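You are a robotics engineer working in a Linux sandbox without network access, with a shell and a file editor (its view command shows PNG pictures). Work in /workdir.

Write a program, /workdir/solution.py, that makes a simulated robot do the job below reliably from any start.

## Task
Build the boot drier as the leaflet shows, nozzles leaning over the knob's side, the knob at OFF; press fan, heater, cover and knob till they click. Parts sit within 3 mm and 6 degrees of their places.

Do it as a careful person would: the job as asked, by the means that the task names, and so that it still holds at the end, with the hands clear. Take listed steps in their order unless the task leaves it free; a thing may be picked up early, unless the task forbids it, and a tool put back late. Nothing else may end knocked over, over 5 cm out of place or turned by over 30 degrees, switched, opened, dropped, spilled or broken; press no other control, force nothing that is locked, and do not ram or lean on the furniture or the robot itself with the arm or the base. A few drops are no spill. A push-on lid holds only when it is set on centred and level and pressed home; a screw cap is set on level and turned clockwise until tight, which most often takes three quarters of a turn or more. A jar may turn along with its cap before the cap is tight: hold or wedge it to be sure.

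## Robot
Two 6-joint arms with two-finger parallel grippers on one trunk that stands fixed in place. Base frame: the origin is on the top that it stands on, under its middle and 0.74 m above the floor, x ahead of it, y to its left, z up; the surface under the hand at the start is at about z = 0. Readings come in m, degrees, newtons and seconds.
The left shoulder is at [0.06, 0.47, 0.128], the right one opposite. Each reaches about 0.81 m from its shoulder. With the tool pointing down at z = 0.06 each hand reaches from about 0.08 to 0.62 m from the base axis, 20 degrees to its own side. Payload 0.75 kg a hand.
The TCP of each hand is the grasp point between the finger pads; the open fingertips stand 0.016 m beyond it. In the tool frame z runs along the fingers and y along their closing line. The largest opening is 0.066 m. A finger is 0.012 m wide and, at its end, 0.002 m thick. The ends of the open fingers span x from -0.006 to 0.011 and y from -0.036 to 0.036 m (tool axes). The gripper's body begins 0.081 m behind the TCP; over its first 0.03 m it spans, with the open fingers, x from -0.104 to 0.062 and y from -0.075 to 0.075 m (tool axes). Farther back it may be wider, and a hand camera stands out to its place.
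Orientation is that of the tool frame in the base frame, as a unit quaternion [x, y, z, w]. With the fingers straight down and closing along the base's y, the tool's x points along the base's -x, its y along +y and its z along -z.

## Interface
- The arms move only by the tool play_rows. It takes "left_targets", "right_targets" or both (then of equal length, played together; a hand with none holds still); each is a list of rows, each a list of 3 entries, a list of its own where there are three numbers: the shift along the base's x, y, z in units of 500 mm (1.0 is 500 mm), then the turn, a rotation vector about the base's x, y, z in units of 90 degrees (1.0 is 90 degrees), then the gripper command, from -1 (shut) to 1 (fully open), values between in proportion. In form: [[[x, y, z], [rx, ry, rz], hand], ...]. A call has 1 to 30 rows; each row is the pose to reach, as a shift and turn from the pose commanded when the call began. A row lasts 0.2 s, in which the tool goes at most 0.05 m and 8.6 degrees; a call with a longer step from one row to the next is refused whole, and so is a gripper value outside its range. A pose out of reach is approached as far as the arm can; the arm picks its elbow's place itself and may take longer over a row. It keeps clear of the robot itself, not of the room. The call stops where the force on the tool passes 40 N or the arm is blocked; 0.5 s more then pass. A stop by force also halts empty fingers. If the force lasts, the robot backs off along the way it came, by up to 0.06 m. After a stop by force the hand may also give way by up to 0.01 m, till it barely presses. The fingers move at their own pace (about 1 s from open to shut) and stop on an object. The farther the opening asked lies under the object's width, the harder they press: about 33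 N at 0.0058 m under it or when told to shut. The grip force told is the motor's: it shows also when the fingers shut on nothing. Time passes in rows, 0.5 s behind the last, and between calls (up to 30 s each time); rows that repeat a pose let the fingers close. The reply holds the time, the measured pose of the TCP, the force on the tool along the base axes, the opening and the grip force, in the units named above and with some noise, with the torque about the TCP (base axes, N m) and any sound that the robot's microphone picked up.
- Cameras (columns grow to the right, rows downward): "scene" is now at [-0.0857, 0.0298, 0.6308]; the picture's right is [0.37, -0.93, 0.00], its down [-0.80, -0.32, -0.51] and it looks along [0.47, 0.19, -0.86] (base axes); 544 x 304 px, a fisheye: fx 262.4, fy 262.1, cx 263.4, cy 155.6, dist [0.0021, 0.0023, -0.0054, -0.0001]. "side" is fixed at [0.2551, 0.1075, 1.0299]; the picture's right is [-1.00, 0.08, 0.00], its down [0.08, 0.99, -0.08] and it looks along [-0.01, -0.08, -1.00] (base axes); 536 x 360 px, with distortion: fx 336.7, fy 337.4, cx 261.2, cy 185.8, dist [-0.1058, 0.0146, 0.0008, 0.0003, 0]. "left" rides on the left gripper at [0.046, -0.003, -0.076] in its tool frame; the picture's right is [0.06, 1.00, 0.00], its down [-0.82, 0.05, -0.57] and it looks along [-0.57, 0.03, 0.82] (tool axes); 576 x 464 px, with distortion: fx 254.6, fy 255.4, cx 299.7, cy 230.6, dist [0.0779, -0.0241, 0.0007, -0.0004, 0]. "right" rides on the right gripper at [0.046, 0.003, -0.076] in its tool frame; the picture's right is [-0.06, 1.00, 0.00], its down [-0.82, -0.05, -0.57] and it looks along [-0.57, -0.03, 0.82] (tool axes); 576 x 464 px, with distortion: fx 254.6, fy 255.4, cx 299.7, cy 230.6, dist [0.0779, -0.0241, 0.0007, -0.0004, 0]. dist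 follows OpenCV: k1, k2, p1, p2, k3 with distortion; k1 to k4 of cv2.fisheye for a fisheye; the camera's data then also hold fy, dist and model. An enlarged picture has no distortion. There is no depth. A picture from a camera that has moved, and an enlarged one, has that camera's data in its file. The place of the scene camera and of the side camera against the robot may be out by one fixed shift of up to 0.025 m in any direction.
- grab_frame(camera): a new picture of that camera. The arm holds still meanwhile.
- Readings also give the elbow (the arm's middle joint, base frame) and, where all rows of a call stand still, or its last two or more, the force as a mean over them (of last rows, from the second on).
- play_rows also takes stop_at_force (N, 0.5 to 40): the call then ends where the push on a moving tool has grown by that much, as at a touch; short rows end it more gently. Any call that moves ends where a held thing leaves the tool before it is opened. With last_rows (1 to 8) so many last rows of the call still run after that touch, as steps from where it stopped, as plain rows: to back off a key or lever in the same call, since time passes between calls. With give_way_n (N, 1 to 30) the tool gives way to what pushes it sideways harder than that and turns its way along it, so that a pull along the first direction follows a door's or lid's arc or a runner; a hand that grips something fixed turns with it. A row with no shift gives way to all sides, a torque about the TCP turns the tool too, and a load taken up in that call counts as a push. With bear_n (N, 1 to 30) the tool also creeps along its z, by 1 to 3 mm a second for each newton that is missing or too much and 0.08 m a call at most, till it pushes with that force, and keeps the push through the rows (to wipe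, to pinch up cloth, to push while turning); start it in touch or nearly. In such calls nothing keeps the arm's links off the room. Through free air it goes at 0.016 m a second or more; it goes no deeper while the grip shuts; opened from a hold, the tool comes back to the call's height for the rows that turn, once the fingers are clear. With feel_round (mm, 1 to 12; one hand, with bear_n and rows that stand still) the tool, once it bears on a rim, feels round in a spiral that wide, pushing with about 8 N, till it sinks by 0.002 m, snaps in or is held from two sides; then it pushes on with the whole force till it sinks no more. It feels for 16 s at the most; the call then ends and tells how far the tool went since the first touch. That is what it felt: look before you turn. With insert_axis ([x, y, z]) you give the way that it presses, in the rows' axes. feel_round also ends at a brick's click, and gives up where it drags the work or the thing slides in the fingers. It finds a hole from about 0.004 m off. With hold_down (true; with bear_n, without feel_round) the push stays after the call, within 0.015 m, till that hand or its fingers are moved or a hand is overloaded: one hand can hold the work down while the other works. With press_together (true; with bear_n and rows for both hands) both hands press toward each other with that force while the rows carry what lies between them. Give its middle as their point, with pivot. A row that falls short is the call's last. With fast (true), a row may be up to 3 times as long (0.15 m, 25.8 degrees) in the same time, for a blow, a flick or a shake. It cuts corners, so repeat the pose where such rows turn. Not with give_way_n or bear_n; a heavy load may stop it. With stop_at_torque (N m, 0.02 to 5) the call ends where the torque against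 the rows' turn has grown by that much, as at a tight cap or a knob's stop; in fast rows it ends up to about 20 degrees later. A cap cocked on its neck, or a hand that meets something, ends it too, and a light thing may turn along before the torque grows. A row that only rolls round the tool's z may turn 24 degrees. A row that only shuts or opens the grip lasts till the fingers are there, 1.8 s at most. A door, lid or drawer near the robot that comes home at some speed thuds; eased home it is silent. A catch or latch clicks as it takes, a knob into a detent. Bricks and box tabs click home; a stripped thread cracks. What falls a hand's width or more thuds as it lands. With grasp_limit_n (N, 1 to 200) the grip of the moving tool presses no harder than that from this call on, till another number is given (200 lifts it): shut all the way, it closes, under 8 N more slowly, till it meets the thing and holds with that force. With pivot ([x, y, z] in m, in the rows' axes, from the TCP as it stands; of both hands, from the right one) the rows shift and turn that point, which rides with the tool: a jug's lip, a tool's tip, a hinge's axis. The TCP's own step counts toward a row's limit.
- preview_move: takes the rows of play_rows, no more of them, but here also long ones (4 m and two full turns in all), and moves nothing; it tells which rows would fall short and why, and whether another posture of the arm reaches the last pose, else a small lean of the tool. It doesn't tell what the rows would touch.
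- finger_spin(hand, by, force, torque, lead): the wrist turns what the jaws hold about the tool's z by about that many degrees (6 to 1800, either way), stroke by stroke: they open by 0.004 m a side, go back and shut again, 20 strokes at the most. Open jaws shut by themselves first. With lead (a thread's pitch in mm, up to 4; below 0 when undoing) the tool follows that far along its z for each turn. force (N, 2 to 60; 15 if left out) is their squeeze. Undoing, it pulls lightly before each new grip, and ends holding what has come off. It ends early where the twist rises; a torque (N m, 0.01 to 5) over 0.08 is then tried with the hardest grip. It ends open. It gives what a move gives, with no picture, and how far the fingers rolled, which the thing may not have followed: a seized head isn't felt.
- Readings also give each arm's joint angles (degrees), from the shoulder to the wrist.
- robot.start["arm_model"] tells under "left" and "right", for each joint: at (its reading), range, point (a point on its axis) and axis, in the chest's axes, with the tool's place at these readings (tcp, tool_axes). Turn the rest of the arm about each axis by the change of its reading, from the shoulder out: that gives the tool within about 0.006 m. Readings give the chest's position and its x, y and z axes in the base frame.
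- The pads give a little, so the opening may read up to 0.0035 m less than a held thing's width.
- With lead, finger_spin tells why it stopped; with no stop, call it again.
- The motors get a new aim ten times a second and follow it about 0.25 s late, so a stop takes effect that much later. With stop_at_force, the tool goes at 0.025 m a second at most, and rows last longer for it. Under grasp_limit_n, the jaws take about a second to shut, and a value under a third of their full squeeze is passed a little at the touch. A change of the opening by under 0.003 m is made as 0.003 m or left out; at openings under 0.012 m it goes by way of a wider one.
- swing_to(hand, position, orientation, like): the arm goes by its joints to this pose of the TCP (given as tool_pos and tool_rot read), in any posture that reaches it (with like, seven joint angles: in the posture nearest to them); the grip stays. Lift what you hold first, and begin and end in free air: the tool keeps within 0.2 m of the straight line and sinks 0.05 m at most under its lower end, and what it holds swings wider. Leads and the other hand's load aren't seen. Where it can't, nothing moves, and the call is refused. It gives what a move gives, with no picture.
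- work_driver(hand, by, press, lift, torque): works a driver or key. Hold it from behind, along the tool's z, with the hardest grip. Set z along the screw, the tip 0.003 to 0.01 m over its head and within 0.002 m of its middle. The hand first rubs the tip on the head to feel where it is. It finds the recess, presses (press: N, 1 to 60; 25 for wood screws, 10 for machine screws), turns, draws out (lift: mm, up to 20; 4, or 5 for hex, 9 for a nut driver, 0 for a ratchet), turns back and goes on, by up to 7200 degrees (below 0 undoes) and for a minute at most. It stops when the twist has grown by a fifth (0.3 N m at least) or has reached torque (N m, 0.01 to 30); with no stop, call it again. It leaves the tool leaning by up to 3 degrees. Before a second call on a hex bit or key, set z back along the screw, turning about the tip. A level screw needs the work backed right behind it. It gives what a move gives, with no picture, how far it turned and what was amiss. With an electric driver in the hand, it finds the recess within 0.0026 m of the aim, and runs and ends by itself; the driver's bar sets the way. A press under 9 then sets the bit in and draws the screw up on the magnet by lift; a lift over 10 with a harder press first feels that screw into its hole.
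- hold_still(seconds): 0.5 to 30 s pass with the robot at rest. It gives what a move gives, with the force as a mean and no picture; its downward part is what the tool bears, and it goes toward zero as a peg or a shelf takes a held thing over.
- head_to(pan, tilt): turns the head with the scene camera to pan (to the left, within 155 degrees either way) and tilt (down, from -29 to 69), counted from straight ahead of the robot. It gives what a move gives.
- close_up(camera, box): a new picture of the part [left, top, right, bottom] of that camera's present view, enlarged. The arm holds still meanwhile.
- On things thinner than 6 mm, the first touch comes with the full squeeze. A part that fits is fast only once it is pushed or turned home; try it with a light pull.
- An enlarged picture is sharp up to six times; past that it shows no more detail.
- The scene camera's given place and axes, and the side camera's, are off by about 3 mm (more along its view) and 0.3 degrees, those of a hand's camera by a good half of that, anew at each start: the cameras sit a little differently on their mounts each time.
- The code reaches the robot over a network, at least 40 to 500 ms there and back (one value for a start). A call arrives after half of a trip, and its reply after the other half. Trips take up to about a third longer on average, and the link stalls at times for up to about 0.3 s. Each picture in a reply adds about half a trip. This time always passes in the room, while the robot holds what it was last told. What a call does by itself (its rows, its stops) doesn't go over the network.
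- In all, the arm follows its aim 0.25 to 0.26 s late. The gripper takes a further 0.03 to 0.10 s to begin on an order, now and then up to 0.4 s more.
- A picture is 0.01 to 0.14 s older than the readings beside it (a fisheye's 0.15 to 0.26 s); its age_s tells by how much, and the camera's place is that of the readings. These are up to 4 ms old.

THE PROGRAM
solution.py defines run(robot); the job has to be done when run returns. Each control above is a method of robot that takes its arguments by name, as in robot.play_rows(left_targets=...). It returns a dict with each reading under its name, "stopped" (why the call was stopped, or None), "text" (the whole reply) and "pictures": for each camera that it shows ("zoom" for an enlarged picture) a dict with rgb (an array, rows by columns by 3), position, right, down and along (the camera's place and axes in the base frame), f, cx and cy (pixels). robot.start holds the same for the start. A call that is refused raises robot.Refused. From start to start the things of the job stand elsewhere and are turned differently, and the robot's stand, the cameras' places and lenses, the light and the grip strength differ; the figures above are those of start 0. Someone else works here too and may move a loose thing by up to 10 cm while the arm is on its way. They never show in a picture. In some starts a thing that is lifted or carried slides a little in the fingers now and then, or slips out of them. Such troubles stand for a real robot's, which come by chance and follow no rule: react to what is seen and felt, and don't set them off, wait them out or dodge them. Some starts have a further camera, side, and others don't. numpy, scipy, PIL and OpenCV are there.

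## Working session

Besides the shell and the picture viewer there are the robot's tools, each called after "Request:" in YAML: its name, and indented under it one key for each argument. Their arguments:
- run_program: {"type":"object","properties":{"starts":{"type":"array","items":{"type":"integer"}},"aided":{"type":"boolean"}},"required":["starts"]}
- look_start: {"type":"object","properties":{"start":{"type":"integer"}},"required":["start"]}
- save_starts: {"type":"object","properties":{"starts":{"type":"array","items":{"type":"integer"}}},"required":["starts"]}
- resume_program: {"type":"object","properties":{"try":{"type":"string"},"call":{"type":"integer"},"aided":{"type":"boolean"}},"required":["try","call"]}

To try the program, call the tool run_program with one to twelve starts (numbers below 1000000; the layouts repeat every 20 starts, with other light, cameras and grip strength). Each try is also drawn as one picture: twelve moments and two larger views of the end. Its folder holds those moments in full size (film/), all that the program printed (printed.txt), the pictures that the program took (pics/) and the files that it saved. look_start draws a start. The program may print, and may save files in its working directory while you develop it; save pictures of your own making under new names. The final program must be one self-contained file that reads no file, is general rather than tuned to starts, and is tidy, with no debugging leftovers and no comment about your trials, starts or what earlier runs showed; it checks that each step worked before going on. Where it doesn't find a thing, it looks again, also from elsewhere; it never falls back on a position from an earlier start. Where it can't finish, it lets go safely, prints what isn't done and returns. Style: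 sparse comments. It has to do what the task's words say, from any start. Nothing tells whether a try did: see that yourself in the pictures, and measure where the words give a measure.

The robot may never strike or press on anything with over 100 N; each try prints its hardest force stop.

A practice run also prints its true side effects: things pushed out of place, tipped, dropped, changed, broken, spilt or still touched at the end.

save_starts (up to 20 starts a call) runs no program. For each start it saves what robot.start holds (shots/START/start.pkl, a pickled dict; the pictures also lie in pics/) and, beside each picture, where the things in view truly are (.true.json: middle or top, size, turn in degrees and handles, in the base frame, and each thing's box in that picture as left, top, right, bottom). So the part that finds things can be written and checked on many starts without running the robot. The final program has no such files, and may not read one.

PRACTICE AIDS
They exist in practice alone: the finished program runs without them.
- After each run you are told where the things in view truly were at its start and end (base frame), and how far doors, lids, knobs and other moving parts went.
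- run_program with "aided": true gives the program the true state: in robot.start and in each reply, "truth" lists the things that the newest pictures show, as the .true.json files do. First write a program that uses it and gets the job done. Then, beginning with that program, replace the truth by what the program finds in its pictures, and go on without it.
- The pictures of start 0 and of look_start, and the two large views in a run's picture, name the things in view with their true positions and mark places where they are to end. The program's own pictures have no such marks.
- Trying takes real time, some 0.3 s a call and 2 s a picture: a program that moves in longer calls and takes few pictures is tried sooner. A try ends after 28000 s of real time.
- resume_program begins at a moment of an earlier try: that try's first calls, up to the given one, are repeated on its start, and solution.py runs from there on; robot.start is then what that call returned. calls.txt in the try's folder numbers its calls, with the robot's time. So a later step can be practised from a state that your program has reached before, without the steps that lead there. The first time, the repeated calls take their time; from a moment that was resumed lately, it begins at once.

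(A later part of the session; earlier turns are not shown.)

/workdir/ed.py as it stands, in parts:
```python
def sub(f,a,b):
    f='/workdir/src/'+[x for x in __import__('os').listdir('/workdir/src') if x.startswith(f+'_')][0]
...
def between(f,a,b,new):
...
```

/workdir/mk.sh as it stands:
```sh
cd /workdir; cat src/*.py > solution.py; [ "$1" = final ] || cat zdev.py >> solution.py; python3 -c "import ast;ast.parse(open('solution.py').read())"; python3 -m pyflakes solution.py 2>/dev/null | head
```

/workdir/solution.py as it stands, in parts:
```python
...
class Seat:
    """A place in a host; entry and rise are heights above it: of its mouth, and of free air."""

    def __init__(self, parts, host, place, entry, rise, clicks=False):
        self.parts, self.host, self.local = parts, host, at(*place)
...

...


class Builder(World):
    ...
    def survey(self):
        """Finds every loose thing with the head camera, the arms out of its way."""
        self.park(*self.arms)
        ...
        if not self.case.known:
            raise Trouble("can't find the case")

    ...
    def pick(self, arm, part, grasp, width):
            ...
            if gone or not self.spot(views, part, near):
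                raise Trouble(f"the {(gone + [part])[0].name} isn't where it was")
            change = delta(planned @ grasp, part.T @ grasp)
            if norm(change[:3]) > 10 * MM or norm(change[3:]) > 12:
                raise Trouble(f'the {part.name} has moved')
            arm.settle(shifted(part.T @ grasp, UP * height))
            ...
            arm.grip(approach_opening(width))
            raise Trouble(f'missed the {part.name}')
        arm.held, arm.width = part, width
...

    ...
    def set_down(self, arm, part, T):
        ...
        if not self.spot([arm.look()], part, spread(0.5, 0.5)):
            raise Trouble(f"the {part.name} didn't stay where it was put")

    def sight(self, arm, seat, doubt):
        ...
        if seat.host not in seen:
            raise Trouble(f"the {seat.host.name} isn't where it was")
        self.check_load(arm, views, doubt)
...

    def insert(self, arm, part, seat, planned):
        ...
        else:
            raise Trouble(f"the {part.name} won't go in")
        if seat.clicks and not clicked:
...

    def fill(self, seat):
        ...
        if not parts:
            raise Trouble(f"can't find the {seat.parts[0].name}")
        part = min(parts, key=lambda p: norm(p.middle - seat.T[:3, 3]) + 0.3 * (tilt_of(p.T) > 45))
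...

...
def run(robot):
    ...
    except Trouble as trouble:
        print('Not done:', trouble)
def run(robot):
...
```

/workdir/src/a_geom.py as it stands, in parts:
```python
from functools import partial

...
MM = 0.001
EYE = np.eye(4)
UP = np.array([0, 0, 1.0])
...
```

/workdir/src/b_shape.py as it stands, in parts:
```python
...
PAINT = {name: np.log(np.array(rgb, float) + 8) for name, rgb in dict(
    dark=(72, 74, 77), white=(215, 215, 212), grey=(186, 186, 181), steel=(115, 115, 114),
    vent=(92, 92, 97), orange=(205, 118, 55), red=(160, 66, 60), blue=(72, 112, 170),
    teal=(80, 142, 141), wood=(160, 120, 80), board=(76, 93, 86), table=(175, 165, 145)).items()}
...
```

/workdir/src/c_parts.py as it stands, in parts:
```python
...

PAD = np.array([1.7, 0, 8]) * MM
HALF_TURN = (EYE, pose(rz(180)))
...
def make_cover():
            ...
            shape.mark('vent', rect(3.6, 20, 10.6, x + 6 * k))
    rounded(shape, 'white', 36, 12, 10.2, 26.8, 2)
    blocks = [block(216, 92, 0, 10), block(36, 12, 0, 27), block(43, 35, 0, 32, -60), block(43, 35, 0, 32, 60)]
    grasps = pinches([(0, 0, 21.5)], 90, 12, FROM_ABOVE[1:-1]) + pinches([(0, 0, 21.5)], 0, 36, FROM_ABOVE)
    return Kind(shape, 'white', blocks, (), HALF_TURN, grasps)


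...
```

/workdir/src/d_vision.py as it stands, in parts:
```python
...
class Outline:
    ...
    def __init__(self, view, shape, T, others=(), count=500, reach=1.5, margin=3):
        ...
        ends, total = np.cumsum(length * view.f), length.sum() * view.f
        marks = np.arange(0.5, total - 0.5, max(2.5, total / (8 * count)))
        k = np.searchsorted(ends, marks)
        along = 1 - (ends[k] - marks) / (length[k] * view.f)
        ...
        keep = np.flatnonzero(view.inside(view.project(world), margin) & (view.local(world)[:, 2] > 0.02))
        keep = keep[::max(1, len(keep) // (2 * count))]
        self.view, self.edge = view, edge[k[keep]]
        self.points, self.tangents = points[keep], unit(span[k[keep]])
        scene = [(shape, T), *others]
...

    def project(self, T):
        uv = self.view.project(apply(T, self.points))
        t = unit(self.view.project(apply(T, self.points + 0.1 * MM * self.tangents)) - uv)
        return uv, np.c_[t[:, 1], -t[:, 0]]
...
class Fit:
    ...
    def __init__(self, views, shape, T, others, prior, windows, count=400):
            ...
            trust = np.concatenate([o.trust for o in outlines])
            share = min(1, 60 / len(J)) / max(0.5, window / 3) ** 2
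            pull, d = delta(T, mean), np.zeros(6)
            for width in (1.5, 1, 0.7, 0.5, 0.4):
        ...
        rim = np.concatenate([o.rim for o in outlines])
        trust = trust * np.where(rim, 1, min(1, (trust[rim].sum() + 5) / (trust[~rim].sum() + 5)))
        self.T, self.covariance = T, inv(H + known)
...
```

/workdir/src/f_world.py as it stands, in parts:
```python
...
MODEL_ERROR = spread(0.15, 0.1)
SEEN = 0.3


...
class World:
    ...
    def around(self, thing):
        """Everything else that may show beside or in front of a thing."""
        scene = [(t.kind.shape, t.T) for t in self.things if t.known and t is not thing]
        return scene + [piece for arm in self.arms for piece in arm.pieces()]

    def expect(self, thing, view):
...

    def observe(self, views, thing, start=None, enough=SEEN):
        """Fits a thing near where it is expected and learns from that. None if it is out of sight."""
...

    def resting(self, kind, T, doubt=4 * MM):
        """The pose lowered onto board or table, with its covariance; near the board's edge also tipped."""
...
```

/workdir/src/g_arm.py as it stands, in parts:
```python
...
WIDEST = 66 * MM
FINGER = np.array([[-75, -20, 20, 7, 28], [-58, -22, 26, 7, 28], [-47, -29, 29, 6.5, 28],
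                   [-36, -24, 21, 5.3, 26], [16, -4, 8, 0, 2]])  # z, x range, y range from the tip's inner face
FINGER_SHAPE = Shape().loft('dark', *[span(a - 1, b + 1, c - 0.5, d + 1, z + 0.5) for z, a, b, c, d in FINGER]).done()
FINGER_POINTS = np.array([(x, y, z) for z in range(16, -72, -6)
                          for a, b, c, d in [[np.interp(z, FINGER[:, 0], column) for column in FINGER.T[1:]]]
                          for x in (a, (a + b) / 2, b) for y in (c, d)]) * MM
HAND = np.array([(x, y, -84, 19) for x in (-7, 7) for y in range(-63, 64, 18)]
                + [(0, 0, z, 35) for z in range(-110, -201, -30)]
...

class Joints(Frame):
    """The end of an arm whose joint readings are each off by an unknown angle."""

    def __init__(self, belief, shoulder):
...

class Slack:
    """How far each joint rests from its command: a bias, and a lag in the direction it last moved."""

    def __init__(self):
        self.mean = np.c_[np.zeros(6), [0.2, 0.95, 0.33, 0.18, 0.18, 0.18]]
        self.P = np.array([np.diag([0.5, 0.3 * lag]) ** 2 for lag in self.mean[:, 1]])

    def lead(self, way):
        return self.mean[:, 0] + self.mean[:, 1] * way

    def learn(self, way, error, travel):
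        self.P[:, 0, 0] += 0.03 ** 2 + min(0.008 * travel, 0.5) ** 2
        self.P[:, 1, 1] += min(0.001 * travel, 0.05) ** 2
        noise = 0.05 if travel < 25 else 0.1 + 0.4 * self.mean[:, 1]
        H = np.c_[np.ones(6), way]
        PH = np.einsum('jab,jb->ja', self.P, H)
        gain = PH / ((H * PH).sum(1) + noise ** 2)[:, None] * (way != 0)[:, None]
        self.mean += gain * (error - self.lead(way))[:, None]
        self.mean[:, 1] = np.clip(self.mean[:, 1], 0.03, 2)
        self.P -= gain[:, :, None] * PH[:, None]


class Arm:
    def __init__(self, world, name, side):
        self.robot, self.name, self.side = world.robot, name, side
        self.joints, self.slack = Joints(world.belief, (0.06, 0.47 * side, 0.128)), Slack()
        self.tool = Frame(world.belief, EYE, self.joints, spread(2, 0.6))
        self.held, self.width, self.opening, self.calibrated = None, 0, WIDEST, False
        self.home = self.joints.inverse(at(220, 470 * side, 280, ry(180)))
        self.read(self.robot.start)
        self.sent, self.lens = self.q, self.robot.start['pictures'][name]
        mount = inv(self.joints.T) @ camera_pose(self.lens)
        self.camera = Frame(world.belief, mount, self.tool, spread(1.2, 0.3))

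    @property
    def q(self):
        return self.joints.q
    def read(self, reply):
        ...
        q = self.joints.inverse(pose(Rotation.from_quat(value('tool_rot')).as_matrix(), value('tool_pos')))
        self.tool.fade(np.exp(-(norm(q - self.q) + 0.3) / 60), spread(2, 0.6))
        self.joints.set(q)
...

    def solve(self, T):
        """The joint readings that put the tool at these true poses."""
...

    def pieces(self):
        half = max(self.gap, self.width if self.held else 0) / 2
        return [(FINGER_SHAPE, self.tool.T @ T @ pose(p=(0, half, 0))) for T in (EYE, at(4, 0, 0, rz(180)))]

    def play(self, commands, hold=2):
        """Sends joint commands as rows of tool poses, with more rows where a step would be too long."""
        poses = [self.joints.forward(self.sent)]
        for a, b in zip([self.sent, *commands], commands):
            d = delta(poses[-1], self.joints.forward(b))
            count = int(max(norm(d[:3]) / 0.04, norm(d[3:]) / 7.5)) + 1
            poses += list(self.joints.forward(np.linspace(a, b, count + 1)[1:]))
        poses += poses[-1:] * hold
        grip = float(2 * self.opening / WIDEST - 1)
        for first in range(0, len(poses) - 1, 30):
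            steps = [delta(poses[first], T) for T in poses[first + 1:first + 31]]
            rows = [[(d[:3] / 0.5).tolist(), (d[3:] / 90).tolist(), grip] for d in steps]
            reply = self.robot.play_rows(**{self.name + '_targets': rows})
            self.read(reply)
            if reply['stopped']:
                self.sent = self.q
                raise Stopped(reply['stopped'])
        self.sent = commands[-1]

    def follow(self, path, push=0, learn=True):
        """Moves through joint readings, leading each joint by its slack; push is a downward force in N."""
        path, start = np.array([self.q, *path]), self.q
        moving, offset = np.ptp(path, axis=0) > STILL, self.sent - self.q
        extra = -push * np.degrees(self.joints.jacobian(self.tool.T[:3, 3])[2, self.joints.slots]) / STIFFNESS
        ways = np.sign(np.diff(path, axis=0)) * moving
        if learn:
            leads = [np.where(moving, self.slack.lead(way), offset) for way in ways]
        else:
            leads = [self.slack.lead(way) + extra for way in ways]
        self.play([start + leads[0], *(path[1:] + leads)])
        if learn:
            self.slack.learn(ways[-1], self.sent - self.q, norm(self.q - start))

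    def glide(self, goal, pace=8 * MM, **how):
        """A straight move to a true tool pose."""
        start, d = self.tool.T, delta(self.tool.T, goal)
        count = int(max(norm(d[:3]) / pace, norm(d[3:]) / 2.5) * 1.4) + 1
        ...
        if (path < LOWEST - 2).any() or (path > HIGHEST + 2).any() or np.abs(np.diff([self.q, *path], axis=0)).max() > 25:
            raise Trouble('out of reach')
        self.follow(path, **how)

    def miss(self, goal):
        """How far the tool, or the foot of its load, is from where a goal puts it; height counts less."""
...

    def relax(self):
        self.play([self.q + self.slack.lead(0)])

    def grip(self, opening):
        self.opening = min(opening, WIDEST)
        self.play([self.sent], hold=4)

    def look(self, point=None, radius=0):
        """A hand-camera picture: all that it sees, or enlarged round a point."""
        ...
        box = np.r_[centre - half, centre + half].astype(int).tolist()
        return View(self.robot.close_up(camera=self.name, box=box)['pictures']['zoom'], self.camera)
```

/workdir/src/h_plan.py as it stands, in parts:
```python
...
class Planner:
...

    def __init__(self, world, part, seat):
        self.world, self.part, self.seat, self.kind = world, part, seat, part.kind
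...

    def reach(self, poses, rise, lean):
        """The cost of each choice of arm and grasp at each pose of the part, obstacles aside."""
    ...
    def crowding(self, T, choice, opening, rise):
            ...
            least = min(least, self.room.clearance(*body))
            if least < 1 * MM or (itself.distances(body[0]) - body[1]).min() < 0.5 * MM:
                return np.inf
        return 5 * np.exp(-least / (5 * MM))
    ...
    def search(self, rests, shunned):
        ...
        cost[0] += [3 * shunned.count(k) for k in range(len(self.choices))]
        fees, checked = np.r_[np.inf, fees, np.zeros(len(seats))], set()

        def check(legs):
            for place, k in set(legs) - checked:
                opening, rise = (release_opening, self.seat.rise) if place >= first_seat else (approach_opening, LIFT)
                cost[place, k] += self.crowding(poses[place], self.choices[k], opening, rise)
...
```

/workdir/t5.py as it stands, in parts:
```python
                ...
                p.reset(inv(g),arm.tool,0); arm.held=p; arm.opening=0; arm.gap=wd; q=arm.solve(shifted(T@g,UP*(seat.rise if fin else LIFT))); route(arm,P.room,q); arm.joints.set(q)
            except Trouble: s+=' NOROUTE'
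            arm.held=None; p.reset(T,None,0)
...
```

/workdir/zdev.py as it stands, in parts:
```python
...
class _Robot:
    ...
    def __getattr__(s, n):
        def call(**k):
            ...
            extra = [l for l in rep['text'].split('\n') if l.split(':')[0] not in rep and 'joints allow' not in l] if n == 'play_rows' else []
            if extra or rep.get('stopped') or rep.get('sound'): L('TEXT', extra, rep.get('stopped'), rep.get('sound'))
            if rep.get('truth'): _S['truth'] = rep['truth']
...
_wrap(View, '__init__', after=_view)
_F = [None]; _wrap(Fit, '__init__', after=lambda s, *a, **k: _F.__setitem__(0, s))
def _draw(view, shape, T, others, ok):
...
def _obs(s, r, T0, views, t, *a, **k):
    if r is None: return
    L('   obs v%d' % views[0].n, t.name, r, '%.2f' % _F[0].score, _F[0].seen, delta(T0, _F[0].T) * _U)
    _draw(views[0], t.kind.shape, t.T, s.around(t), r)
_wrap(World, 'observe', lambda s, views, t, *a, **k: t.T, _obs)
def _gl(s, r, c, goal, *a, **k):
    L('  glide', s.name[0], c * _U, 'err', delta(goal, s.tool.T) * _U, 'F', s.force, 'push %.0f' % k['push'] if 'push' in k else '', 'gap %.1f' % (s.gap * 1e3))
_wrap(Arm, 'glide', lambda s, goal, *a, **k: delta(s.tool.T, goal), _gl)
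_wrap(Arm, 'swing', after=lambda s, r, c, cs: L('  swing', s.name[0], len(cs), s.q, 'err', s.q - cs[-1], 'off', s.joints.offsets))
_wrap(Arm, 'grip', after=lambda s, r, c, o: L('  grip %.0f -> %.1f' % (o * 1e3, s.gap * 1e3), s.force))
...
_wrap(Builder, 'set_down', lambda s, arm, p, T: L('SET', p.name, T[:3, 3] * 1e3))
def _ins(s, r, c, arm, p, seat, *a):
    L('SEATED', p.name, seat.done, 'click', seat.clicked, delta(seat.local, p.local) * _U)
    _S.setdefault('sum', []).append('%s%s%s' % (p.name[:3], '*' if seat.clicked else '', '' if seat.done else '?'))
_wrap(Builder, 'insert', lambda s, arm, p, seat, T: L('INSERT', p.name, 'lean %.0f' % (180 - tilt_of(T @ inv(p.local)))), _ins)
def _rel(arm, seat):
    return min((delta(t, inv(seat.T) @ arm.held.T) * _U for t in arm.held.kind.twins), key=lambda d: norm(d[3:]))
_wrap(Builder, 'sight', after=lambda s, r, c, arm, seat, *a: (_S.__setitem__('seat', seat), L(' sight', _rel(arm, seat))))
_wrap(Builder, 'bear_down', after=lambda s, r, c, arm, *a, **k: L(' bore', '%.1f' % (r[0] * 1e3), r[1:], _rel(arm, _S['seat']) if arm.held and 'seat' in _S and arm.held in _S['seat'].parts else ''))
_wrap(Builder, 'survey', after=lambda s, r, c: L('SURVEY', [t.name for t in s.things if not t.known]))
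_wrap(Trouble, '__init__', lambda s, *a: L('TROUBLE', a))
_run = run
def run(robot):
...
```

```bash
cd /workdir && cp -r src src_008 && cat > /tmp/e1.py <<'E'
from ed import *
# shapes and parts
sub('b',"dark=(72, 74, 77), white","black=(30, 30, 30), dark=(72, 74, 77), white")
sub('b',"""white=(215, 215, 212), grey=(186, 186, 181), steel=(115, 115, 114),
    vent""","""white=(215, 215, 212), grey=(186, 186, 181),
    steel=(115, 115, 114), vent""")
sub('c',"PAD = np.array([1.7, 0, 8]) * MM","PAD, TIP = np.array([[2.7, 0, 8], [2.7, 0, 16]]) * MM")
sub('c',"rounded(shape, 'white', 36, 12, 10.2, 26.8, 2)","rounded(shape, 'white', 40, 12, 10.2, 26.8, 2)")
sub('c',"block(36, 12, 0, 27)","block(40, 12, 0, 27)")
sub('c',"pinches([(0, 0, 21.5)], 0, 36, FROM_ABOVE)","pinches([(0, 0, 21.5)], 0, 40, FROM_ABOVE)")
# vision
sub('d',"""        marks = np.arange(0.5, total - 0.5, max(2.5, total / (8 * count)))
""","""        pitch = max(2.5, total / (8 * count))
        marks = np.arange(0.5, total - 0.5, pitch)
""")
sub('d',"""        keep = keep[::max(1, len(keep) // (2 * count))]
        self.view, self.edge = view, edge[k[keep]]
""","""        stride = max(1, len(keep) // (2 * count))
        keep = keep[::stride]
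        self.view, self.edge, self.pitch = view, edge[k[keep]], pitch * stride
""")
sub('d',"""    def project(self, T):
        uv = self.view.project(apply(T, self.points))
""","""    def weights(self):
        \"\"\"Points on one edge err together, so those of a long edge count less.\"\"\"
        weight = (1 + np.bincount(self.edge)[self.edge] * self.pitch / 25) ** -0.5
        return weight / weight.mean()

    def project(self, T):
        uv = self.view.project(apply(T, self.points))
""")
sub('d',"""            share = min(1, 60 / len(J)) / max(0.5, window / 3) ** 2
""","""            weight = np.concatenate([o.weights() for o in outlines])
            share = weight * min(1, 60 / len(J)) / max(0.5, window / 3) ** 2
""")
sub('d',"""        trust = trust * np.where(rim, 1,""","""        trust = trust * weight * np.where(rim, 1,""")
between('f',"    def observe(self","    def resting(",'''    def observe(self, views, thing, start=None, moves=()):
        """Fits a thing near where it is expected and learns from that; None if it is out of sight.

        Moves are shifts and turns, in its parent's axes, that it may have made unnoticed."""
        shape, T, others = thing.kind.shape, thing.T, self.around(thing)
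        outlines = [(o.trust.sum() * o.pitch, o) for view in views for o in [Outline(view, shape, T, others, 150)]]
        outlines = [o for length, o in sorted(outlines, key=lambda pair: -pair[0]) if length > 40]
        if not outlines:
            return None
        views, moves = [o.view for o in outlines], np.reshape(moves, (-1, 6))
        thing.loosen(moves.T @ moves / 400)
        H, S = self.expect(thing, views[0])
        J = outlines[0].jacobian(T)
        blur = 1.0 if start is not None else np.sqrt(((J @ S) * J).sum(1).mean())
        if blur > 4:
            depth = np.median(views[0].local(apply(T, outlines[0].points))[:, 2])
            fit = search(views, shape, [(T, S)], others, min(4 * blur * depth / views[0].f, 0.06))
            start, blur = fit and fit.T, 1.0
        windows = np.geomspace(max(3, 2.5 * blur), 1.5, 5)
        fit = Fit(views, shape, T if start is None else start, others, (T, S), windows)
        if len(moves) and fit.score < CLEAR:
            steps = moves @ np.kron(np.eye(2), thing.base[:3, :3]).T
            prior = T, S + steps.T @ steps + spread(0.3, 0.5)
            fits = [Fit(views, shape, moved(T, 1.5 * d), others, prior, (10, 7, 4, 2.5), 120)
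                    for d in (*steps, *-steps, np.zeros(6))]
            rival = Fit(views, shape, max(fits, key=lambda f: f.score).T, others, prior, (3, 2.5, 2, 1.5))
            if rival.score > max(fit.score + 0.05, SEEN):
                thing.loosen(moves.T @ moves + spread(0.3, 0.5))
                fit, S = rival, prior[1]
        if fit.score < SEEN:
            return False
        self.belief.absorb(H, S, delta(T, fit.T), fit.covariance)
        return True

''')
sub('f',"SEEN = 0.3\n","SEEN, CLEAR = 0.3, 0.65\n")
sub('f',"""        scene = [(t.kind.shape, t.T) for t in self.things if t.known and t is not thing]
        return scene + [piece for arm in self.arms for piece in arm.pieces()]
""","""        scene = [(t.kind.shape, t.T) for t in self.things if t.known and t is not thing]
        return scene + [piece for arm in self.arms if thing is not arm.tips for piece in arm.pieces()]
""")
# arm
between('g',"FINGER = np.array(","HAND = np.array(",'''FINGER = np.array([[-75, -20, 20, 7, 28], [-58, -22, 26, 7, 28], [-47, -29, 29, 6.5, 28],
                   [-36, -24, 21, 5.3, 26], [16, -3.3, 8.7, 0, 2]])  # z, x range, y range from the tip's inner face
FINGER_SHAPE = Shape().loft('black', *[span(a - 1, b + 1, c - 0.5, d + 1, z + 1) for z, a, b, c, d in FINGER]).done()
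FINGER_POINTS = np.array([(x, y, z) for z in range(16, -72, -6)
                          for a, b, c, d in [[np.interp(z, FINGER[:, 0], column) for column in FINGER.T[1:]]]
                          for x in (a, (a + b) / 2, b) for y in (c, d)]) * MM
''')
sub('g','''

class Joints(Frame):''','''

def make_wrist():
    shape = Shape()
    for x0, x1, y, z0, z1 in ((-26, 26, 75, -111, -81), (-38, 38, 38, -240, -111), (-125, -30, 30, -150, -90)):
        shape.loft('black', span(x0, x1, -y, y, z0), span(x0, x1, -y, y, z1))
    return shape.done()


def make_open_tips():
    shape = Shape()
    for side in (1, -1):
        rings = [span(x0, x1, *sorted((side * (32.95 + y0), side * (32.95 + y1))), z) for x0, x1, y0, y1, z in (
            (-6.9, 13.5, 0, 19.1, -14), (-1.7, 8.3, 0, 1.5, 17.2), (3.2, 3.4, 0.7, 0.8, 17.21))]
        shape.loft('black', *rings, caps=False, soft=True)
    return Kind(shape, 'black', [block(10, 69, -14, 17, 3)])


class Joints(Frame):''')
between('g',"class Slack:","    @property\n    def q(self)",'''class Slack:
    """How far each joint rests from its command: a bias, and a lag in the direction it last moved."""

    def __init__(self):
        self.mean = np.c_[[0, -0.45, -0.25, 0, 0, 0], [0.15, 0.5, 0.22, 0.13, 0.17, 0.25]]
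        self.P = np.array([np.diag([0.2, 0.3 * lag]) ** 2 for lag in self.mean[:, 1]])

    def lead(self, way):
        return self.mean[:, 0] + self.mean[:, 1] * way

    def learn(self, way, error, travel):
        self.P[:, 0, 0] += 0.015 ** 2 + min(0.003 * travel, 0.2) ** 2
        self.P[:, 1, 1] += min(0.0005 * travel, 0.03) ** 2
        noise = 0.09 if travel < 25 else 0.2
        H = np.c_[np.ones(6), way]
        PH = np.einsum('jab,jb->ja', self.P, H)
        gain = PH / ((H * PH).sum(1) + noise ** 2)[:, None] * (way != 0)[:, None]
        self.mean += gain * np.clip(error - self.lead(way), -0.5, 0.5)[:, None]
        self.mean[:, 1] = np.clip(self.mean[:, 1], 0.03, 2)
        self.P -= gain[:, :, None] * PH[:, None]


class Arm:
    def __init__(self, world, name, side):
        self.robot, self.name, self.side = world.robot, name, side
        self.joints, self.slack = Joints(world.belief, (0.06, 0.47 * side, 0.128)), Slack()
        self.tool = Frame(world.belief, EYE, self.joints, spread(2, 0.6))
        self.tips, self.wrist = Thing(world.belief, 'fingers', make_open_tips(), EYE, self.tool), make_wrist()
        self.held, self.width, self.opening, self.snaps, self.calibrated = None, 0, WIDEST, 0, False
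        self.home = self.joints.inverse(at(220, 470 * side, 280, ry(180)))
        self.read(self.robot.start)
        self.sent, self.lens = self.q, self.robot.start['pictures'][name]
        mount = inv(self.joints.T) @ camera_pose(self.lens)
        self.camera = Frame(world.belief, mount, self.tool, spread((1.3, 1.2, 1.9), 0.25))

''')
between('g',"        self.tool.fade(","    def solve(",'''        self.tool.fade(np.exp(-norm(q - self.q) / 60), spread(2, 0.6))
        self.joints.set(q)
        self.gap, self.squeeze, self.angles = value('finger_gap'), value('finger_force'), value('joint angles')
        self.force = np.array(value('ft_force'))
        self.snaps += any(sound in str(reply.get('heard')) for sound in ('snap', 'click'))

''')
between('g',"    def pieces(self):","    def miss(",'''    def pieces(self):
        jaw = pose(p=(0, max(self.gap, self.width if self.held else 0) / 2, 0))
        fingers = [(FINGER_SHAPE, self.tool.T @ T @ jaw) for T in (EYE, at(5.4, 0, 0, rz(180)))]
        return fingers + [(self.wrist, self.tool.T)]

    def anchor(self):
        """Rows count from the commanded pose, which no reading tells; this sets it to a known one."""
        self.sent = self.q + self.slack.lead(0)
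        T = self.joints.forward(self.sent)
        self.read(self.robot.swing_to(hand=self.name, position=T[:3, 3].tolist(), like=list(self.angles),
                                      orientation=Rotation.from_matrix(T[:3, :3]).as_quat().tolist()))

    def play(self, commands):
        """Sends joint commands as rows of tool poses, with more rows where a step would be too long."""
        poses = [self.joints.forward(self.sent)]
        for a, b in zip([self.sent, *commands], commands):
            d = delta(poses[-1], self.joints.forward(b))
            count = int(max(norm(d[:3]) / 0.04, norm(d[3:]) / 7.5)) + 1
            poses += list(self.joints.forward(np.linspace(a, b, count + 1)[1:]))
        grip = float(2 * self.opening / WIDEST - 1)
        for first in range(0, len(poses) - 1, 30):
            steps = [delta(poses[first], T) for T in poses[first + 1:first + 31]]
            rows = [[(d[:3] / 0.5).tolist(), (d[3:] / 90).tolist(), grip] for d in steps]
            reply = self.robot.play_rows(**{self.name + '_targets': rows})
            self.read(reply)
            if reply['stopped']:
                self.sent = self.q
                raise Stopped(reply['stopped'])
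        self.sent = commands[-1]

    def follow(self, path, rest=True):
        """Moves through joint readings, led by the slack; to rest, the lead is dropped, lest the joints creep on."""
        path = np.array([self.q, *path])
        ways = np.sign(np.diff(path, axis=0)) * (np.ptp(path, axis=0) > STILL)
        commands = path + self.slack.lead(np.r_[ways[:1], ways])
        self.play([*commands, commands[-1]] + rest * [commands[-1], path[-1] + self.slack.lead(0)])
        if rest:
            self.slack.learn(ways[-1], commands[-1] - self.q, norm(self.q - path[0]))

    def glide(self, goal, pace=8 * MM, rest=True):
        """A straight move to a true tool pose."""
        start, d = self.tool.T, delta(self.tool.T, goal)
        count = int(max(norm(d[:3]) / pace, norm(d[3:]) / 2.5) * 1.4) + 1
        shares = np.sin(np.linspace(0, np.pi / 2, count + 1)[1:])
        path = self.solve(np.array([moved(start, d * share) for share in shares]))
        if (path < LOWEST - 2).any() or (path > HIGHEST + 2).any() or np.abs(np.diff([self.q, *path], axis=0)).max() > 25:
            raise Trouble('out of reach')
        self.follow(path, rest)

    def push(self, T, force):
        """Bends the soft joints so that the fingertips, held at this pose, give a force."""
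        J = self.joints.jacobian(apply(T, TIP))[:3, self.joints.slots]
        self.play([self.solve(T) + self.slack.lead(0) + np.degrees(force @ J) / STIFFNESS] * 3)

''')
sub('g',"tries=5","tries=3")
between('g',"    def relax(self):","    def look(",'''    def grip(self, opening):
        self.opening = min(opening, WIDEST)
        self.play([self.sent] * 4)

''')
sub('g',"""        return View(self.robot.close_up(camera=self.name, box=box)['pictures']['zoom'], self.camera)
""","""        reply = self.robot.close_up(camera=self.name, box=box)
        self.read(reply)
        return View(reply['pictures']['zoom'], self.camera)
""")
# planner
between('h',"    def __init__(self, world, part, seat):","    def reach(",'''    def __init__(self, world, part, seat, holder=None):
        self.world, self.part, self.seat, self.kind = world, part, seat, part.kind
        self.others = [(t.kind, t.T) for t in world.things if t.known and t is not part]
        self.room = Room(self.others)
        grasps = self.kind.grasps + ([(inv(part.local), holder.width)] if holder else [])
        self.grasps = np.array([grasp for grasp, _ in grasps])
        self.choices = [(arm, *grasp) for arm in world.arms for grasp in grasps]
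        self.held = holder and (world.arms.index(holder) + 1) * len(grasps) - 1

''')
sub('h',"""            if least < 1 * MM or (itself.distances(body[0]) - body[1]).min() < 0.5 * MM:
""","""            if least < 1 * MM or (itself.distances(body[0]) - body[1]).min() < 0:
""")
sub('h',"""        fees, checked = np.r_[np.inf, fees, np.zeros(len(seats))], set()
""","""        fees, checked = np.r_[np.inf, fees, np.zeros(len(seats))], set()
        if self.held:
            cost[0], checked = np.where(np.arange(len(self.choices)) == self.held, 0, np.inf), {(0, self.held)}
            cost[first_seat:, self.held] += np.inf if self.seat.jammed else 0
""")
E
python3 /tmp/e1.py && cat > src/i_job.py <<'E'


# ---------------------------------------------------------------- the job

NUDGES = np.diag([4 * MM, 4 * MM, 0, 0, 0, 3])[[0, 1, 5]]
MISFITS = np.diag([2 * MM, 2 * MM, 5 * MM, 4, 4, 5])
GENTLE, LIGHT, FIRM = 7, 11, 33  # N
SURVEY_POSES = ((230, 190, 25, 0), (260, 90, 70, 12), (330, 250, -10, -12))  # x, y, heading, lean


class Seat:
    """A place in a host; entry and rise are heights above it: of its mouth, and of free air.

    A part that snaps in has a crown, the height at which it can be pressed."""

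    def __init__(self, name, parts, host, place, entry, rise, crown=0):
        self.name, self.parts, self.host, self.local = name, parts, host, at(*place)
        self.entry, self.rise, self.crown = entry * MM, rise * MM, crown * MM
        self.part, self.jammed, self.snapped = None, False, False

    @property
    def T(self):
        return self.host.T @ self.local

    @property
    def done(self):
        return self.part is not None and (self.snapped or not self.crown)


class Builder(World):
    def __init__(self, robot):
        super().__init__(robot)
        self.arms = [Arm(self, 'left', 1), Arm(self, 'right', -1)]
        self.shunned = []

    def loose(self):
        return [thing for thing in (self.case, *self.parts) if thing.parent is None]

    def travel(self, arm, q):
        if arm.strain(q) == np.inf:
            raise Trouble('out of reach')
        room = Room([(t.kind, t.T) for t in self.things if t.known and t is not arm.held])
        arm.swing(route(arm, room, q))

    def park(self, *arms):
        for arm in arms:
            if np.abs(arm.q - arm.home).max() > 8:
                self.travel(arm, arm.home)

    def survey(self):
        """Finds every loose thing with the head camera, the arms out of its way."""
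        self.park(*self.arms)
        for pan in (0, 15, -15):
            self.aim_head(pan)
            views = self.overview()
            if not (self.board.known or self.find_board(views)):
                continue
            self.leaflet.known = self.leaflet.known or self.find_leaflet(views)
            for thing in self.loose():
                if thing.known:
                    view = self.zoom(thing.middle, 1.3 * thing.kind.shape.radius)
                    thing.known = self.observe([view], thing, moves=NUDGES) is not False
            for thing in self.loose():
                thing.known = thing.known or self.find(views, thing, self.zoom)
            if all(thing.known for thing in self.loose()):
                return
        if not self.case.known:
            raise Trouble("can't find the case")

    def take_in(self, views, skip=(), near=None):
        """Learns from the known things in these views, biggest first; returns those near a point that are gone."""
        things = [t for t in (self.case, *self.parts) if t.known and t not in skip]
        things.sort(key=lambda t: -t.kind.shape.radius / norm(t.middle - views[0].camera[:3, 3]) ** 0.5)
        close = [t for t in things if near is not None and t.parent is None and norm(t.middle - near) < 0.1]
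        seen = [self.observe(views, t, moves=NUDGES if t in close else ()) for t in things]
        return [t for t, there in zip(things, seen) if there is False and t in close]

    def hover(self, arm):
        """Yields hand-camera views from a few places over the board."""
        self.park(*(other for other in self.arms if other is not arm))
        for x, y, heading, lean in SURVEY_POSES:
            self.travel(arm, arm.solve(at(x, y * arm.side, 205, rz(-heading * arm.side) @ ry(180 - lean))))
            yield [arm.look()]

    def calibrate(self, arm):
        """The fingers show how the camera sits, and known things how the joint readings are off."""
        for views in self.hover(arm):
            self.observe(views, arm.tips)
            self.take_in(views)
        arm.calibrated = True

    def pick(self, arm, part, grasp, width):
        planned = part.T @ grasp
        arm.grip(approach_opening(width))
        self.travel(arm, arm.solve(shifted(planned, UP * LIFT)))
        for height in (18 * MM, 3 * MM, 0):
            views = [arm.look()]
            gone = self.take_in(views, [part], part.middle) if height > 10 * MM else []
            if gone or not self.observe(views, part, moves=NUDGES):
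                raise Trouble(f"the {(gone + [part])[0].name} isn't where it was")
            change = delta(planned, part.T @ grasp)
            if norm(change[:3]) > 10 * MM or norm(change[3:]) > 12:
                raise Trouble(f'the {part.name} has moved')
            arm.settle(shifted(part.T @ grasp, UP * height), (1.6 if height else 0.8) * MM)
        arm.grip(0)
        if not -5 * MM < arm.gap - width < 3 * MM:
            arm.grip(approach_opening(width))
            raise Trouble(f'missed the {part.name}')
        arm.held, arm.width = part, width
        error = delta(inv(grasp), inv(arm.tool.T) @ part.T) * [1, 0, 1, 0, 1, 0]
        part.reset(moved(inv(grasp), error), arm.tool, spread(0.4, 0.6))
        slides = self.slides(part)
        part.loosen(slides.T @ slides / 25)
        arm.glide(shifted(arm.tool.T, UP * 14 * MM), 4 * MM, rest=False)
        arm.glide(shifted(arm.tool.T, UP * (LIFT - 14 * MM)))
        self.check_load(arm, [arm.look()])

    def slides(self, part):
        """The ways in which a held part may slide between the pads."""
        turns = np.array([[0, 6, 0], [0, 0, 4]])
        return np.r_[np.diag([3 * MM] * 6)[[0, 2]], np.c_[np.radians(np.cross(turns, part.local[:3, 3] - PAD)), turns]]

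    def check_load(self, arm, views):
        part, before = arm.held, inv(arm.held.local)
        if arm.gap < arm.width - 5.5 * MM:
            raise Trouble(f'lost the {part.name}')
        if not self.observe(views, part, moves=self.slides(part)):
            raise Trouble(f"can't see the {part.name} in the hand")
        change = delta(before, inv(part.local))
        if norm(change[:3]) > 4 * MM or norm(change[3:]) > 6:
            raise Trouble(f'the {part.name} slid in the fingers')

    def bear_down(self, arm, down, depth, limit):
        """Goes along a line by small steps till it is that deep, bears that force or hears a snap."""
        start, snaps = arm.tool.T, arm.snaps
        line, sunk, push = start, 0, (arm.force @ down < -GENTLE) * LIGHT
        here = lambda: pose(start[:3, :3], arm.tool.T[:3, 3])
        for _ in range(40):
            if push:
                arm.push(here(), down * push)
                line = shifted(here(), -down * ((here() - start)[:3, 3] @ down))
            else:
                arm.glide(shifted(line, down * (sunk + 2.5 * MM)), rest=False)
            gain = (here() - start)[:3, 3] @ down - sunk
            sunk, load = sunk + gain, -arm.force @ down
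            if sunk > depth or arm.snaps > snaps or load > limit and gain < 0.5 * MM:
                break
            if gain < 1.2 * MM:
                push = (push or max(load, 4)) + np.clip(limit + 1 - load, 0, 3.5)
            elif load < 5:
                push = 0
        return sunk

    def let_go(self, arm, rise, opening):
        part, arm.held = arm.held, None
        part.attach(None)
        arm.push(arm.tool.T, UP * 0)
        arm.grip(opening)
        arm.glide(shifted(arm.tool.T, UP * rise), 5 * MM)

    def set_down(self, arm, part, T):
        self.travel(arm, arm.solve(shifted(T @ inv(part.local), UP * LIFT)))
        views = [arm.look()]
        self.take_in(views, [part])
        self.observe(views, self.board)
        self.observe(views, part, moves=self.slides(part))
        arm.settle(shifted(T @ inv(part.local), UP * 7 * MM), 1.6 * MM)
        self.bear_down(arm, -UP, 16 * MM, GENTLE)
        self.let_go(arm, LIFT, approach_opening(arm.width))
        level = self.resting(part.kind, self.upright(part.T, part.kind))[0][0]
        part.reset(level, None, spread((2, 2, 0.7), (0.7, 0.7, 2)))
        if not self.observe([arm.look()], part, moves=NUDGES):
            raise Trouble(f"the {part.name} didn't stay where it was put")

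    def sight(self, arm, seat):
        """Measures the seat and the held part; the cover hides the case from the hand, so the head helps."""
        views = [arm.look()]
        glances = [views] + ([[self.zoom(seat.T[:3, 3], 0.16)]] if arm.held is self.cover else [])
        hosts, seen = [seat.host], False
        while hosts[0].parent:
            hosts.insert(0, hosts[0].parent)
        for glance in glances[::-1]:
            found = [self.observe(glance, host, moves=MISFITS / 4 if host.parent else NUDGES) for host in hosts]
            seen = seen or found[-1]
        if not seen:
            raise Trouble(f"the {seat.host.name} isn't where it was")
        if arm.held:
            self.check_load(arm, views)
            for glance in glances[1:]:
                self.observe(glance, arm.held)

    def insert(self, arm, part, seat, twin):
        def goal(height, aside=(0, 0, 0)):
            return shifted(seat.T @ pose(p=UP * height) @ twin @ inv(part.local), aside)

        self.travel(arm, arm.solve(goal(seat.rise)))
        planned, snaps = seat.T, arm.snaps
        self.sight(arm, seat)
        if norm(delta(planned, seat.T)[:3]) > 15 * MM:
            raise Trouble('the case has moved')
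        across = unit(arm.tool.T[:3, 1] * [1, 1, 0])
        along = np.cross(across, UP)
        for aside in (0 * UP, 0 * UP, 2 * MM * along, -2 * MM * along, 2 * MM * across, -2 * MM * across):
            for gap in (10, 4.5, 3.5, 3):
                arm.glide(goal(seat.entry + gap * MM, aside))
                self.sight(arm, seat)
                if gap < 5 and arm.miss(goal(seat.entry + gap * MM, aside)) < 1.1 * MM:
                    break
            up = seat.T[:3, 2]
            height = (arm.tool.T - goal(0))[:3, 3] @ up
            height -= self.bear_down(arm, -up, height + 3 * MM, LIGHT)
            if height < seat.entry - 3.5 * MM:
                break
        else:
            seat.jammed = True
            raise Trouble(f"the {part.name} won't go in")
        if arm.snaps == snaps and (seat.crown or height > 1.5 * MM):
            height -= self.bear_down(arm, -up, max(height, 1 * MM) + 1.5 * MM, 0.66 * arm.squeeze)
        self.let_go(arm, seat.rise, release_opening(arm.width))
        seat.part, seat.snapped = part, arm.snaps > snaps
        part.reset(seat.local, seat.host, spread((0.4, 0.4, 0.7), (0.7, 0.7, 1.5)))
        self.sight(arm, seat)
        self.observe([arm.look()], part, moves=MISFITS)
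        if not seat.done:
            self.press(arm, seat)

    def press(self, arm, seat):
        """Presses a part home with the shut fingertips."""
        R, snaps = arm.tool.T[:3, :3], arm.snaps
        goal = lambda height: pose(R, apply(seat.T, UP * (seat.crown + height)) - R @ TIP)
        arm.grip(0)
        for height in (14 * MM, 7 * MM):
            arm.settle(goal(height))
            self.sight(arm, seat)
        arm.settle(goal(6 * MM))
        self.bear_down(arm, -seat.T[:3, 2], 12 * MM, FIRM)
        seat.snapped = arm.snaps > snaps
        arm.push(arm.tool.T, UP * 0)
        arm.glide(goal(25 * MM))

    def fill(self, seat):
        """Brings a part to its seat, by way of other places if it needs another grasp."""
        holder = next((arm for arm in self.arms if arm.held), None)
        parts = [holder.held] if holder else [part for part in seat.parts if part.known and part.parent is None]
        if not parts:
            raise Trouble(f"can't find the {seat.parts[0].name}")
        part = min(parts, key=lambda p: norm(p.middle - seat.T[:3, 3]) + 0.3 * (tilt_of(p.T) > 45))
        for _ in range(7):
            planner = Planner(self, part, seat, holder)
            k, target, final = planner.plan([] if holder else self.shunned)
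            arm, grasp, width = planner.choices[k]
            twin = inv(seat.T) @ target
            self.park(*(other for other in self.arms if other is not arm))
            if not arm.calibrated:
                self.calibrate(arm)
                continue
            if not holder:
                self.shunned.append(k)
                self.pick(arm, part, grasp, width)
            if final:
                return self.insert(arm, part, seat, twin)
            self.set_down(arm, part, target)
            holder, self.shunned, seat.jammed = None, [], False

    def recover(self):
        """Gets the hands clear, then looks at everything anew."""
        for arm in self.arms:
            if np.abs(arm.q - arm.home).max() < 8:
                continue
            if arm.tool.T[2, 3] < 0.2:
                with suppress(Trouble):
                    arm.glide(shifted(arm.tool.T, UP * LIFT))
            arm.anchor()
            if arm.held and arm.gap < arm.width - 5.5 * MM:
                arm.held.attach(None)
                arm.held.known, arm.held = False, None
        self.survey()

    def seats(self):
        case, cover = self.case, self.cover
        yield Seat('filter', [self.filter], case, (-72, 0, 13.5), 14.5, 56)
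        yield Seat('fan', [self.fan], case, (-8, 0, 18), 17, 52, 29)
        yield Seat('heater', [self.heater], case, (62, 0, 11.5), 12.5, 58, 34)
        yield Seat('cover', [cover], case, (0, 0, 47.8), 7.2, 35, 26.8)
        for x in sorted((-60, 60), key=lambda x: -(cover.T @ at(x, 0, 0))[1, 3]):
            yield Seat('tube', self.tubes, cover, (x, 0, 10.2), 22.3, 42)
        for tube in sorted(self.tubes, key=lambda t: -t.T[1, 3]):
            yield Seat('nozzle', self.nozzles, tube, (0, 0, 90), 20, 45)
        yield Seat('knob', [self.knob], case, (60, -70, 35), 9, 30, 18)

    def build(self):
        for arm in self.arms:
            arm.anchor()
            arm.swing([arm.home])
        self.survey()
        for seat in self.seats():
            self.shunned = []
            for _ in range(5):
                try:
                    self.fill(seat)
                except Trouble as trouble:
                    print('Trouble:', trouble)
                    self.recover()
                if seat.part:
                    break
            else:
                raise Trouble('gave up')
        self.park(*self.arms)


def run(robot):
    builder = Builder(robot)
    try:
        builder.build()
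    except Trouble as trouble:
        print('Not done:', trouble)
E
python3 - <<'E'
import sys; sys.path.insert(0,'/workdir')
from ed import *
sub('a',"from functools import partial","from contextlib import suppress\nfrom functools import partial")
s=open('/workdir/zdev.py').read()
s=s.replace("""            if extra or rep.get('stopped') or rep.get('sound'): L('TEXT', extra, rep.get('stopped'), rep.get('sound'))""","""            if extra or rep.get('stopped') or rep.get('heard'): L('TEXT', n, extra, rep.get('stopped'), rep.get('heard'))""")
s=s.replace("""    L('   obs v%d' % views[0].n, t.name, r, '%.2f' % _F[0].score, _F[0].seen, delta(T0, _F[0].T) * _U)
""","""    f = _F[0] if not r else next(f for f in _F[::-1] if f.__dict__.get('covariance') is _S['cov'])
    L('   obs v%d' % views[0].n, t.name, r, '%.2f' % f.score, f.seen, delta(T0, f.T) * _U, ('JUMP from %.2f' % _F[_S['k']].score) if r and len(k.get('moves', ())) and f is _F[-1] and len(_F) > 7 + _S['k'] else '')
""")
s=s.replace("_F = [None]; _wrap(Fit, '__init__', after=lambda s, *a, **k: _F.__setitem__(0, s))","""_F = []
def _fit(s, r, c, *a, **k):
    if len(a) == 6 and len(a[5]) == 5 and a[5][-1] == 1.5: _S['k'] = len(_F)
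    _F.append(s)
_wrap(Fit, '__init__', after=_fit); _wrap(Belief, 'absorb', lambda s, H, b, c, a: _S.__setitem__('cov', a))""")
s=s.replace("_wrap(World, 'observe', lambda s, views, t, *a, **k: t.T, _obs)","_wrap(World, 'observe', lambda s, views, t, *a, **k: (_F.clear(), t.T)[1], _obs)")
s=s.replace("f = _F[0] if not r","f = _F[_S['k']] if not r")
s=s.replace(""" 'push %.0f' % k['push'] if 'push' in k else '', 'gap %.1f' % (s.gap * 1e3))""",""" '' if k.get('rest', True) else 'on')
_wrap(Arm, 'push', lambda s, T, f: s.tool.T, lambda s, r, c, T, f: L('  push %.0f' % norm(f), delta(c, s.tool.T) * _U, 'F', s.force, 'gap %.1f' % (s.gap * 1e3)))
def _learn(s, way, error, travel):
    with open('slack.txt', 'a') as f: print(*[a.side for a in _S['arms'] if a.slack is s], *way, *np.round(error, 3), round(travel, 2), *np.round(s.lead(way), 3), *[x for a in _S['arms'] if a.slack is s for x in np.round(np.r_[a.q, a.last], 3)], file=f)
_wrap(Slack, 'learn', _learn); _wrap(Arm, '__init__', after=lambda s, *a: _S.setdefault('arms', []).append(s))
_wrap(Arm, 'follow', lambda s, *a, **k: setattr(s, 'last', s.q))""")
i=s.index("def _ins("); j=s.index("_wrap(Builder, 'survey'")
s=s[:i]+'''def _ins(s, r, c, arm, p, seat, *a):
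    L('SEATED', p.name, 'snap', seat.snapped, delta(seat.local, p.local) * _U)
    _S.setdefault('sum', []).append('%s%s' % (p.name[:3], '*' if seat.snapped else '?' if seat.crown else ''))
_wrap(Builder, 'insert', lambda s, arm, p, seat, T: L('INSERT', p.name, 'lean %.0f' % (180 - tilt_of(seat.T @ T @ inv(p.local)))), _ins)
_wrap(Builder, 'press', lambda s, arm, seat: (L('PRESS'), _S.setdefault('sum', []).append('+')))
def _rel(arm, seat):
    return min((delta(t, inv(seat.T) @ arm.held.T) * _U for t in arm.held.kind.twins), key=lambda d: norm(d[3:])) if arm.held and arm.held in seat.parts else ''
_wrap(Builder, 'sight', after=lambda s, r, c, arm, seat, *a: (_S.__setitem__('seat', seat), L(' sight', _rel(arm, seat))))
_wrap(Builder, 'bear_down', after=lambda s, r, c, arm, *a, **k: L(' bore', '%.1f' % (r * 1e3), 'F', arm.force, _rel(arm, _S['seat']) if 'seat' in _S else ''))
_wrap(Builder, 'calibrate', after=lambda s, r, c, arm: L('CAL', arm.name, arm.joints.offsets))
'''+s[j:]
s=s.replace(", 'off', s.joints.offsets))","))")
open('/workdir/zdev.py','w').write(s)
E
bash mk.sh; cat f3.sh; time bash f3.sh 2>&1 | tail -12 | cut -c1-200
```

```text
export OMP_NUM_THREADS=1 OPENBLAS_NUM_THREADS=1; rm -f v/a.png v/b.png; (python3 t3.py a 20 21 22 27 29 & python3 t3.py b 30 31 32 33 34; wait); python3 -c "
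import cv2,numpy as np
cv2.imwrite('v/a.png',np.vstack([i for i in (cv2.imread('v/a.png'),cv2.imread('v/b.png')) if i is not None]))" 2>/dev/null
30 0.71 0.52 case 0.51/0.12 | cove 0.62/0.14 | tube 0.62/0.14 | tube 0.75/0.17 | filt 0.61/0.07 | heat 0.48/0.13 | fan 0.49/0.23 | nozz 0.62/0.11 | nozz 0.61/0.09 | knob 0.69/0.37 pics 12 21s
31 0.57 0.53 case 0.50/0.11 | cove 0.70/0.16 | tube 0.49/0.10 | tube 0.55/0.05 | filt 0.65/0.08 | heat 0.59/0.17 | fan 0.42/0.21 | nozz 0.63/0.12 | nozz 0.70/0.10 | knob 0.70/0.37 pics 14 21s
32 0.70 0.32 case 0.57/0.12 | cove 0.66/0.14 | tube 0.51/0.09 | tube 0.59/0.09 | filt 0.60/0.07 | heat 0.64/0.20 | fan 0.44/0.19 | nozz 0.56/0.07 | nozz 0.58/0.07 | knob 0.34/0.03 BAD e462 t90/20 y132
33 0.65 0.49 case 0.52/0.12 | cove 0.65/0.15 | tube 0.58/0.09 | tube 0.58/0.09 | filt 0.57/0.06 | heat 0.65/0.18 | fan 0.39/0.16 | nozz 0.69/0.10 | nozz 0.63/0.09 | knob 0.57/0.23 pics 15 27s
34 0.72 0.52 case 0.48/0.12 | cove 0.69/0.16 | tube 0.46/0.06 | tube 0.62/0.10 | filt 0.61/0.07 | heat 0.66/0.18 | fan 0.44/0.19 | nozz 0.66/0.13 | nozz 0.63/0.13 | knob 0.62/0.28 pics 12 23s
20 0.63 0.46 case 0.54/0.10 | cove 0.69/0.16 | tube 0.53/0.13 | tube 0.61/0.11 | filt 0.64/0.08 | heat 0.53/0.13 | fan 0.45/0.20 | nozz 0.64/0.14 | nozz 0.67/0.09 | knob 0.70/0.36 pics 12 23s
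21 0.75 0.70 case 0.51/0.11 | cove 0.68/0.15 | tube 0.63/0.15 | tube 0.57/0.05 | filt 0.62/0.07 | heat 0.65/0.18 | fan 0.53/0.22 | nozz 0.71/0.13 | nozz 0.69/0.16 | knob 0.28/0.02 MISSING e355 t0/15 y
22 0.65 0.30 case 0.53/0.10 | cove 0.65/0.14 | tube 0.58/0.14 | tube 0.58/0.09 | filt 0.66/0.08 | heat 0.66/0.20 | fan 0.48/0.21 | nozz 0.68/0.13 | nozz 0.57/0.05 | knob 0.30/0.02 BAD e535 t90/0 y37 p
27 0.64 0.52 case 0.56/0.12 | cove 0.67/0.15 | tube 0.61/0.12 | tube 0.64/0.09 | filt 0.63/0.07 | heat 0.62/0.17 | fan 0.50/0.22 | nozz 0.64/0.12 | nozz 0.71/0.11 | knob 0.67/0.34 pics 12 21s
29 0.65 0.49 case 0.48/0.11 | cove 0.65/0.15 | tube 0.52/0.09 | tube 0.59/0.09 | filt 0.61/0.07 | heat 0.62/0.12 | fan 0.45/0.21 | nozz 0.58/0.09 | nozz 0.58/0.07 | knob 0.72/0.39 pics 12 24s
real	2m1.164s
user	3m56.512s
sys	0m2.281s
```

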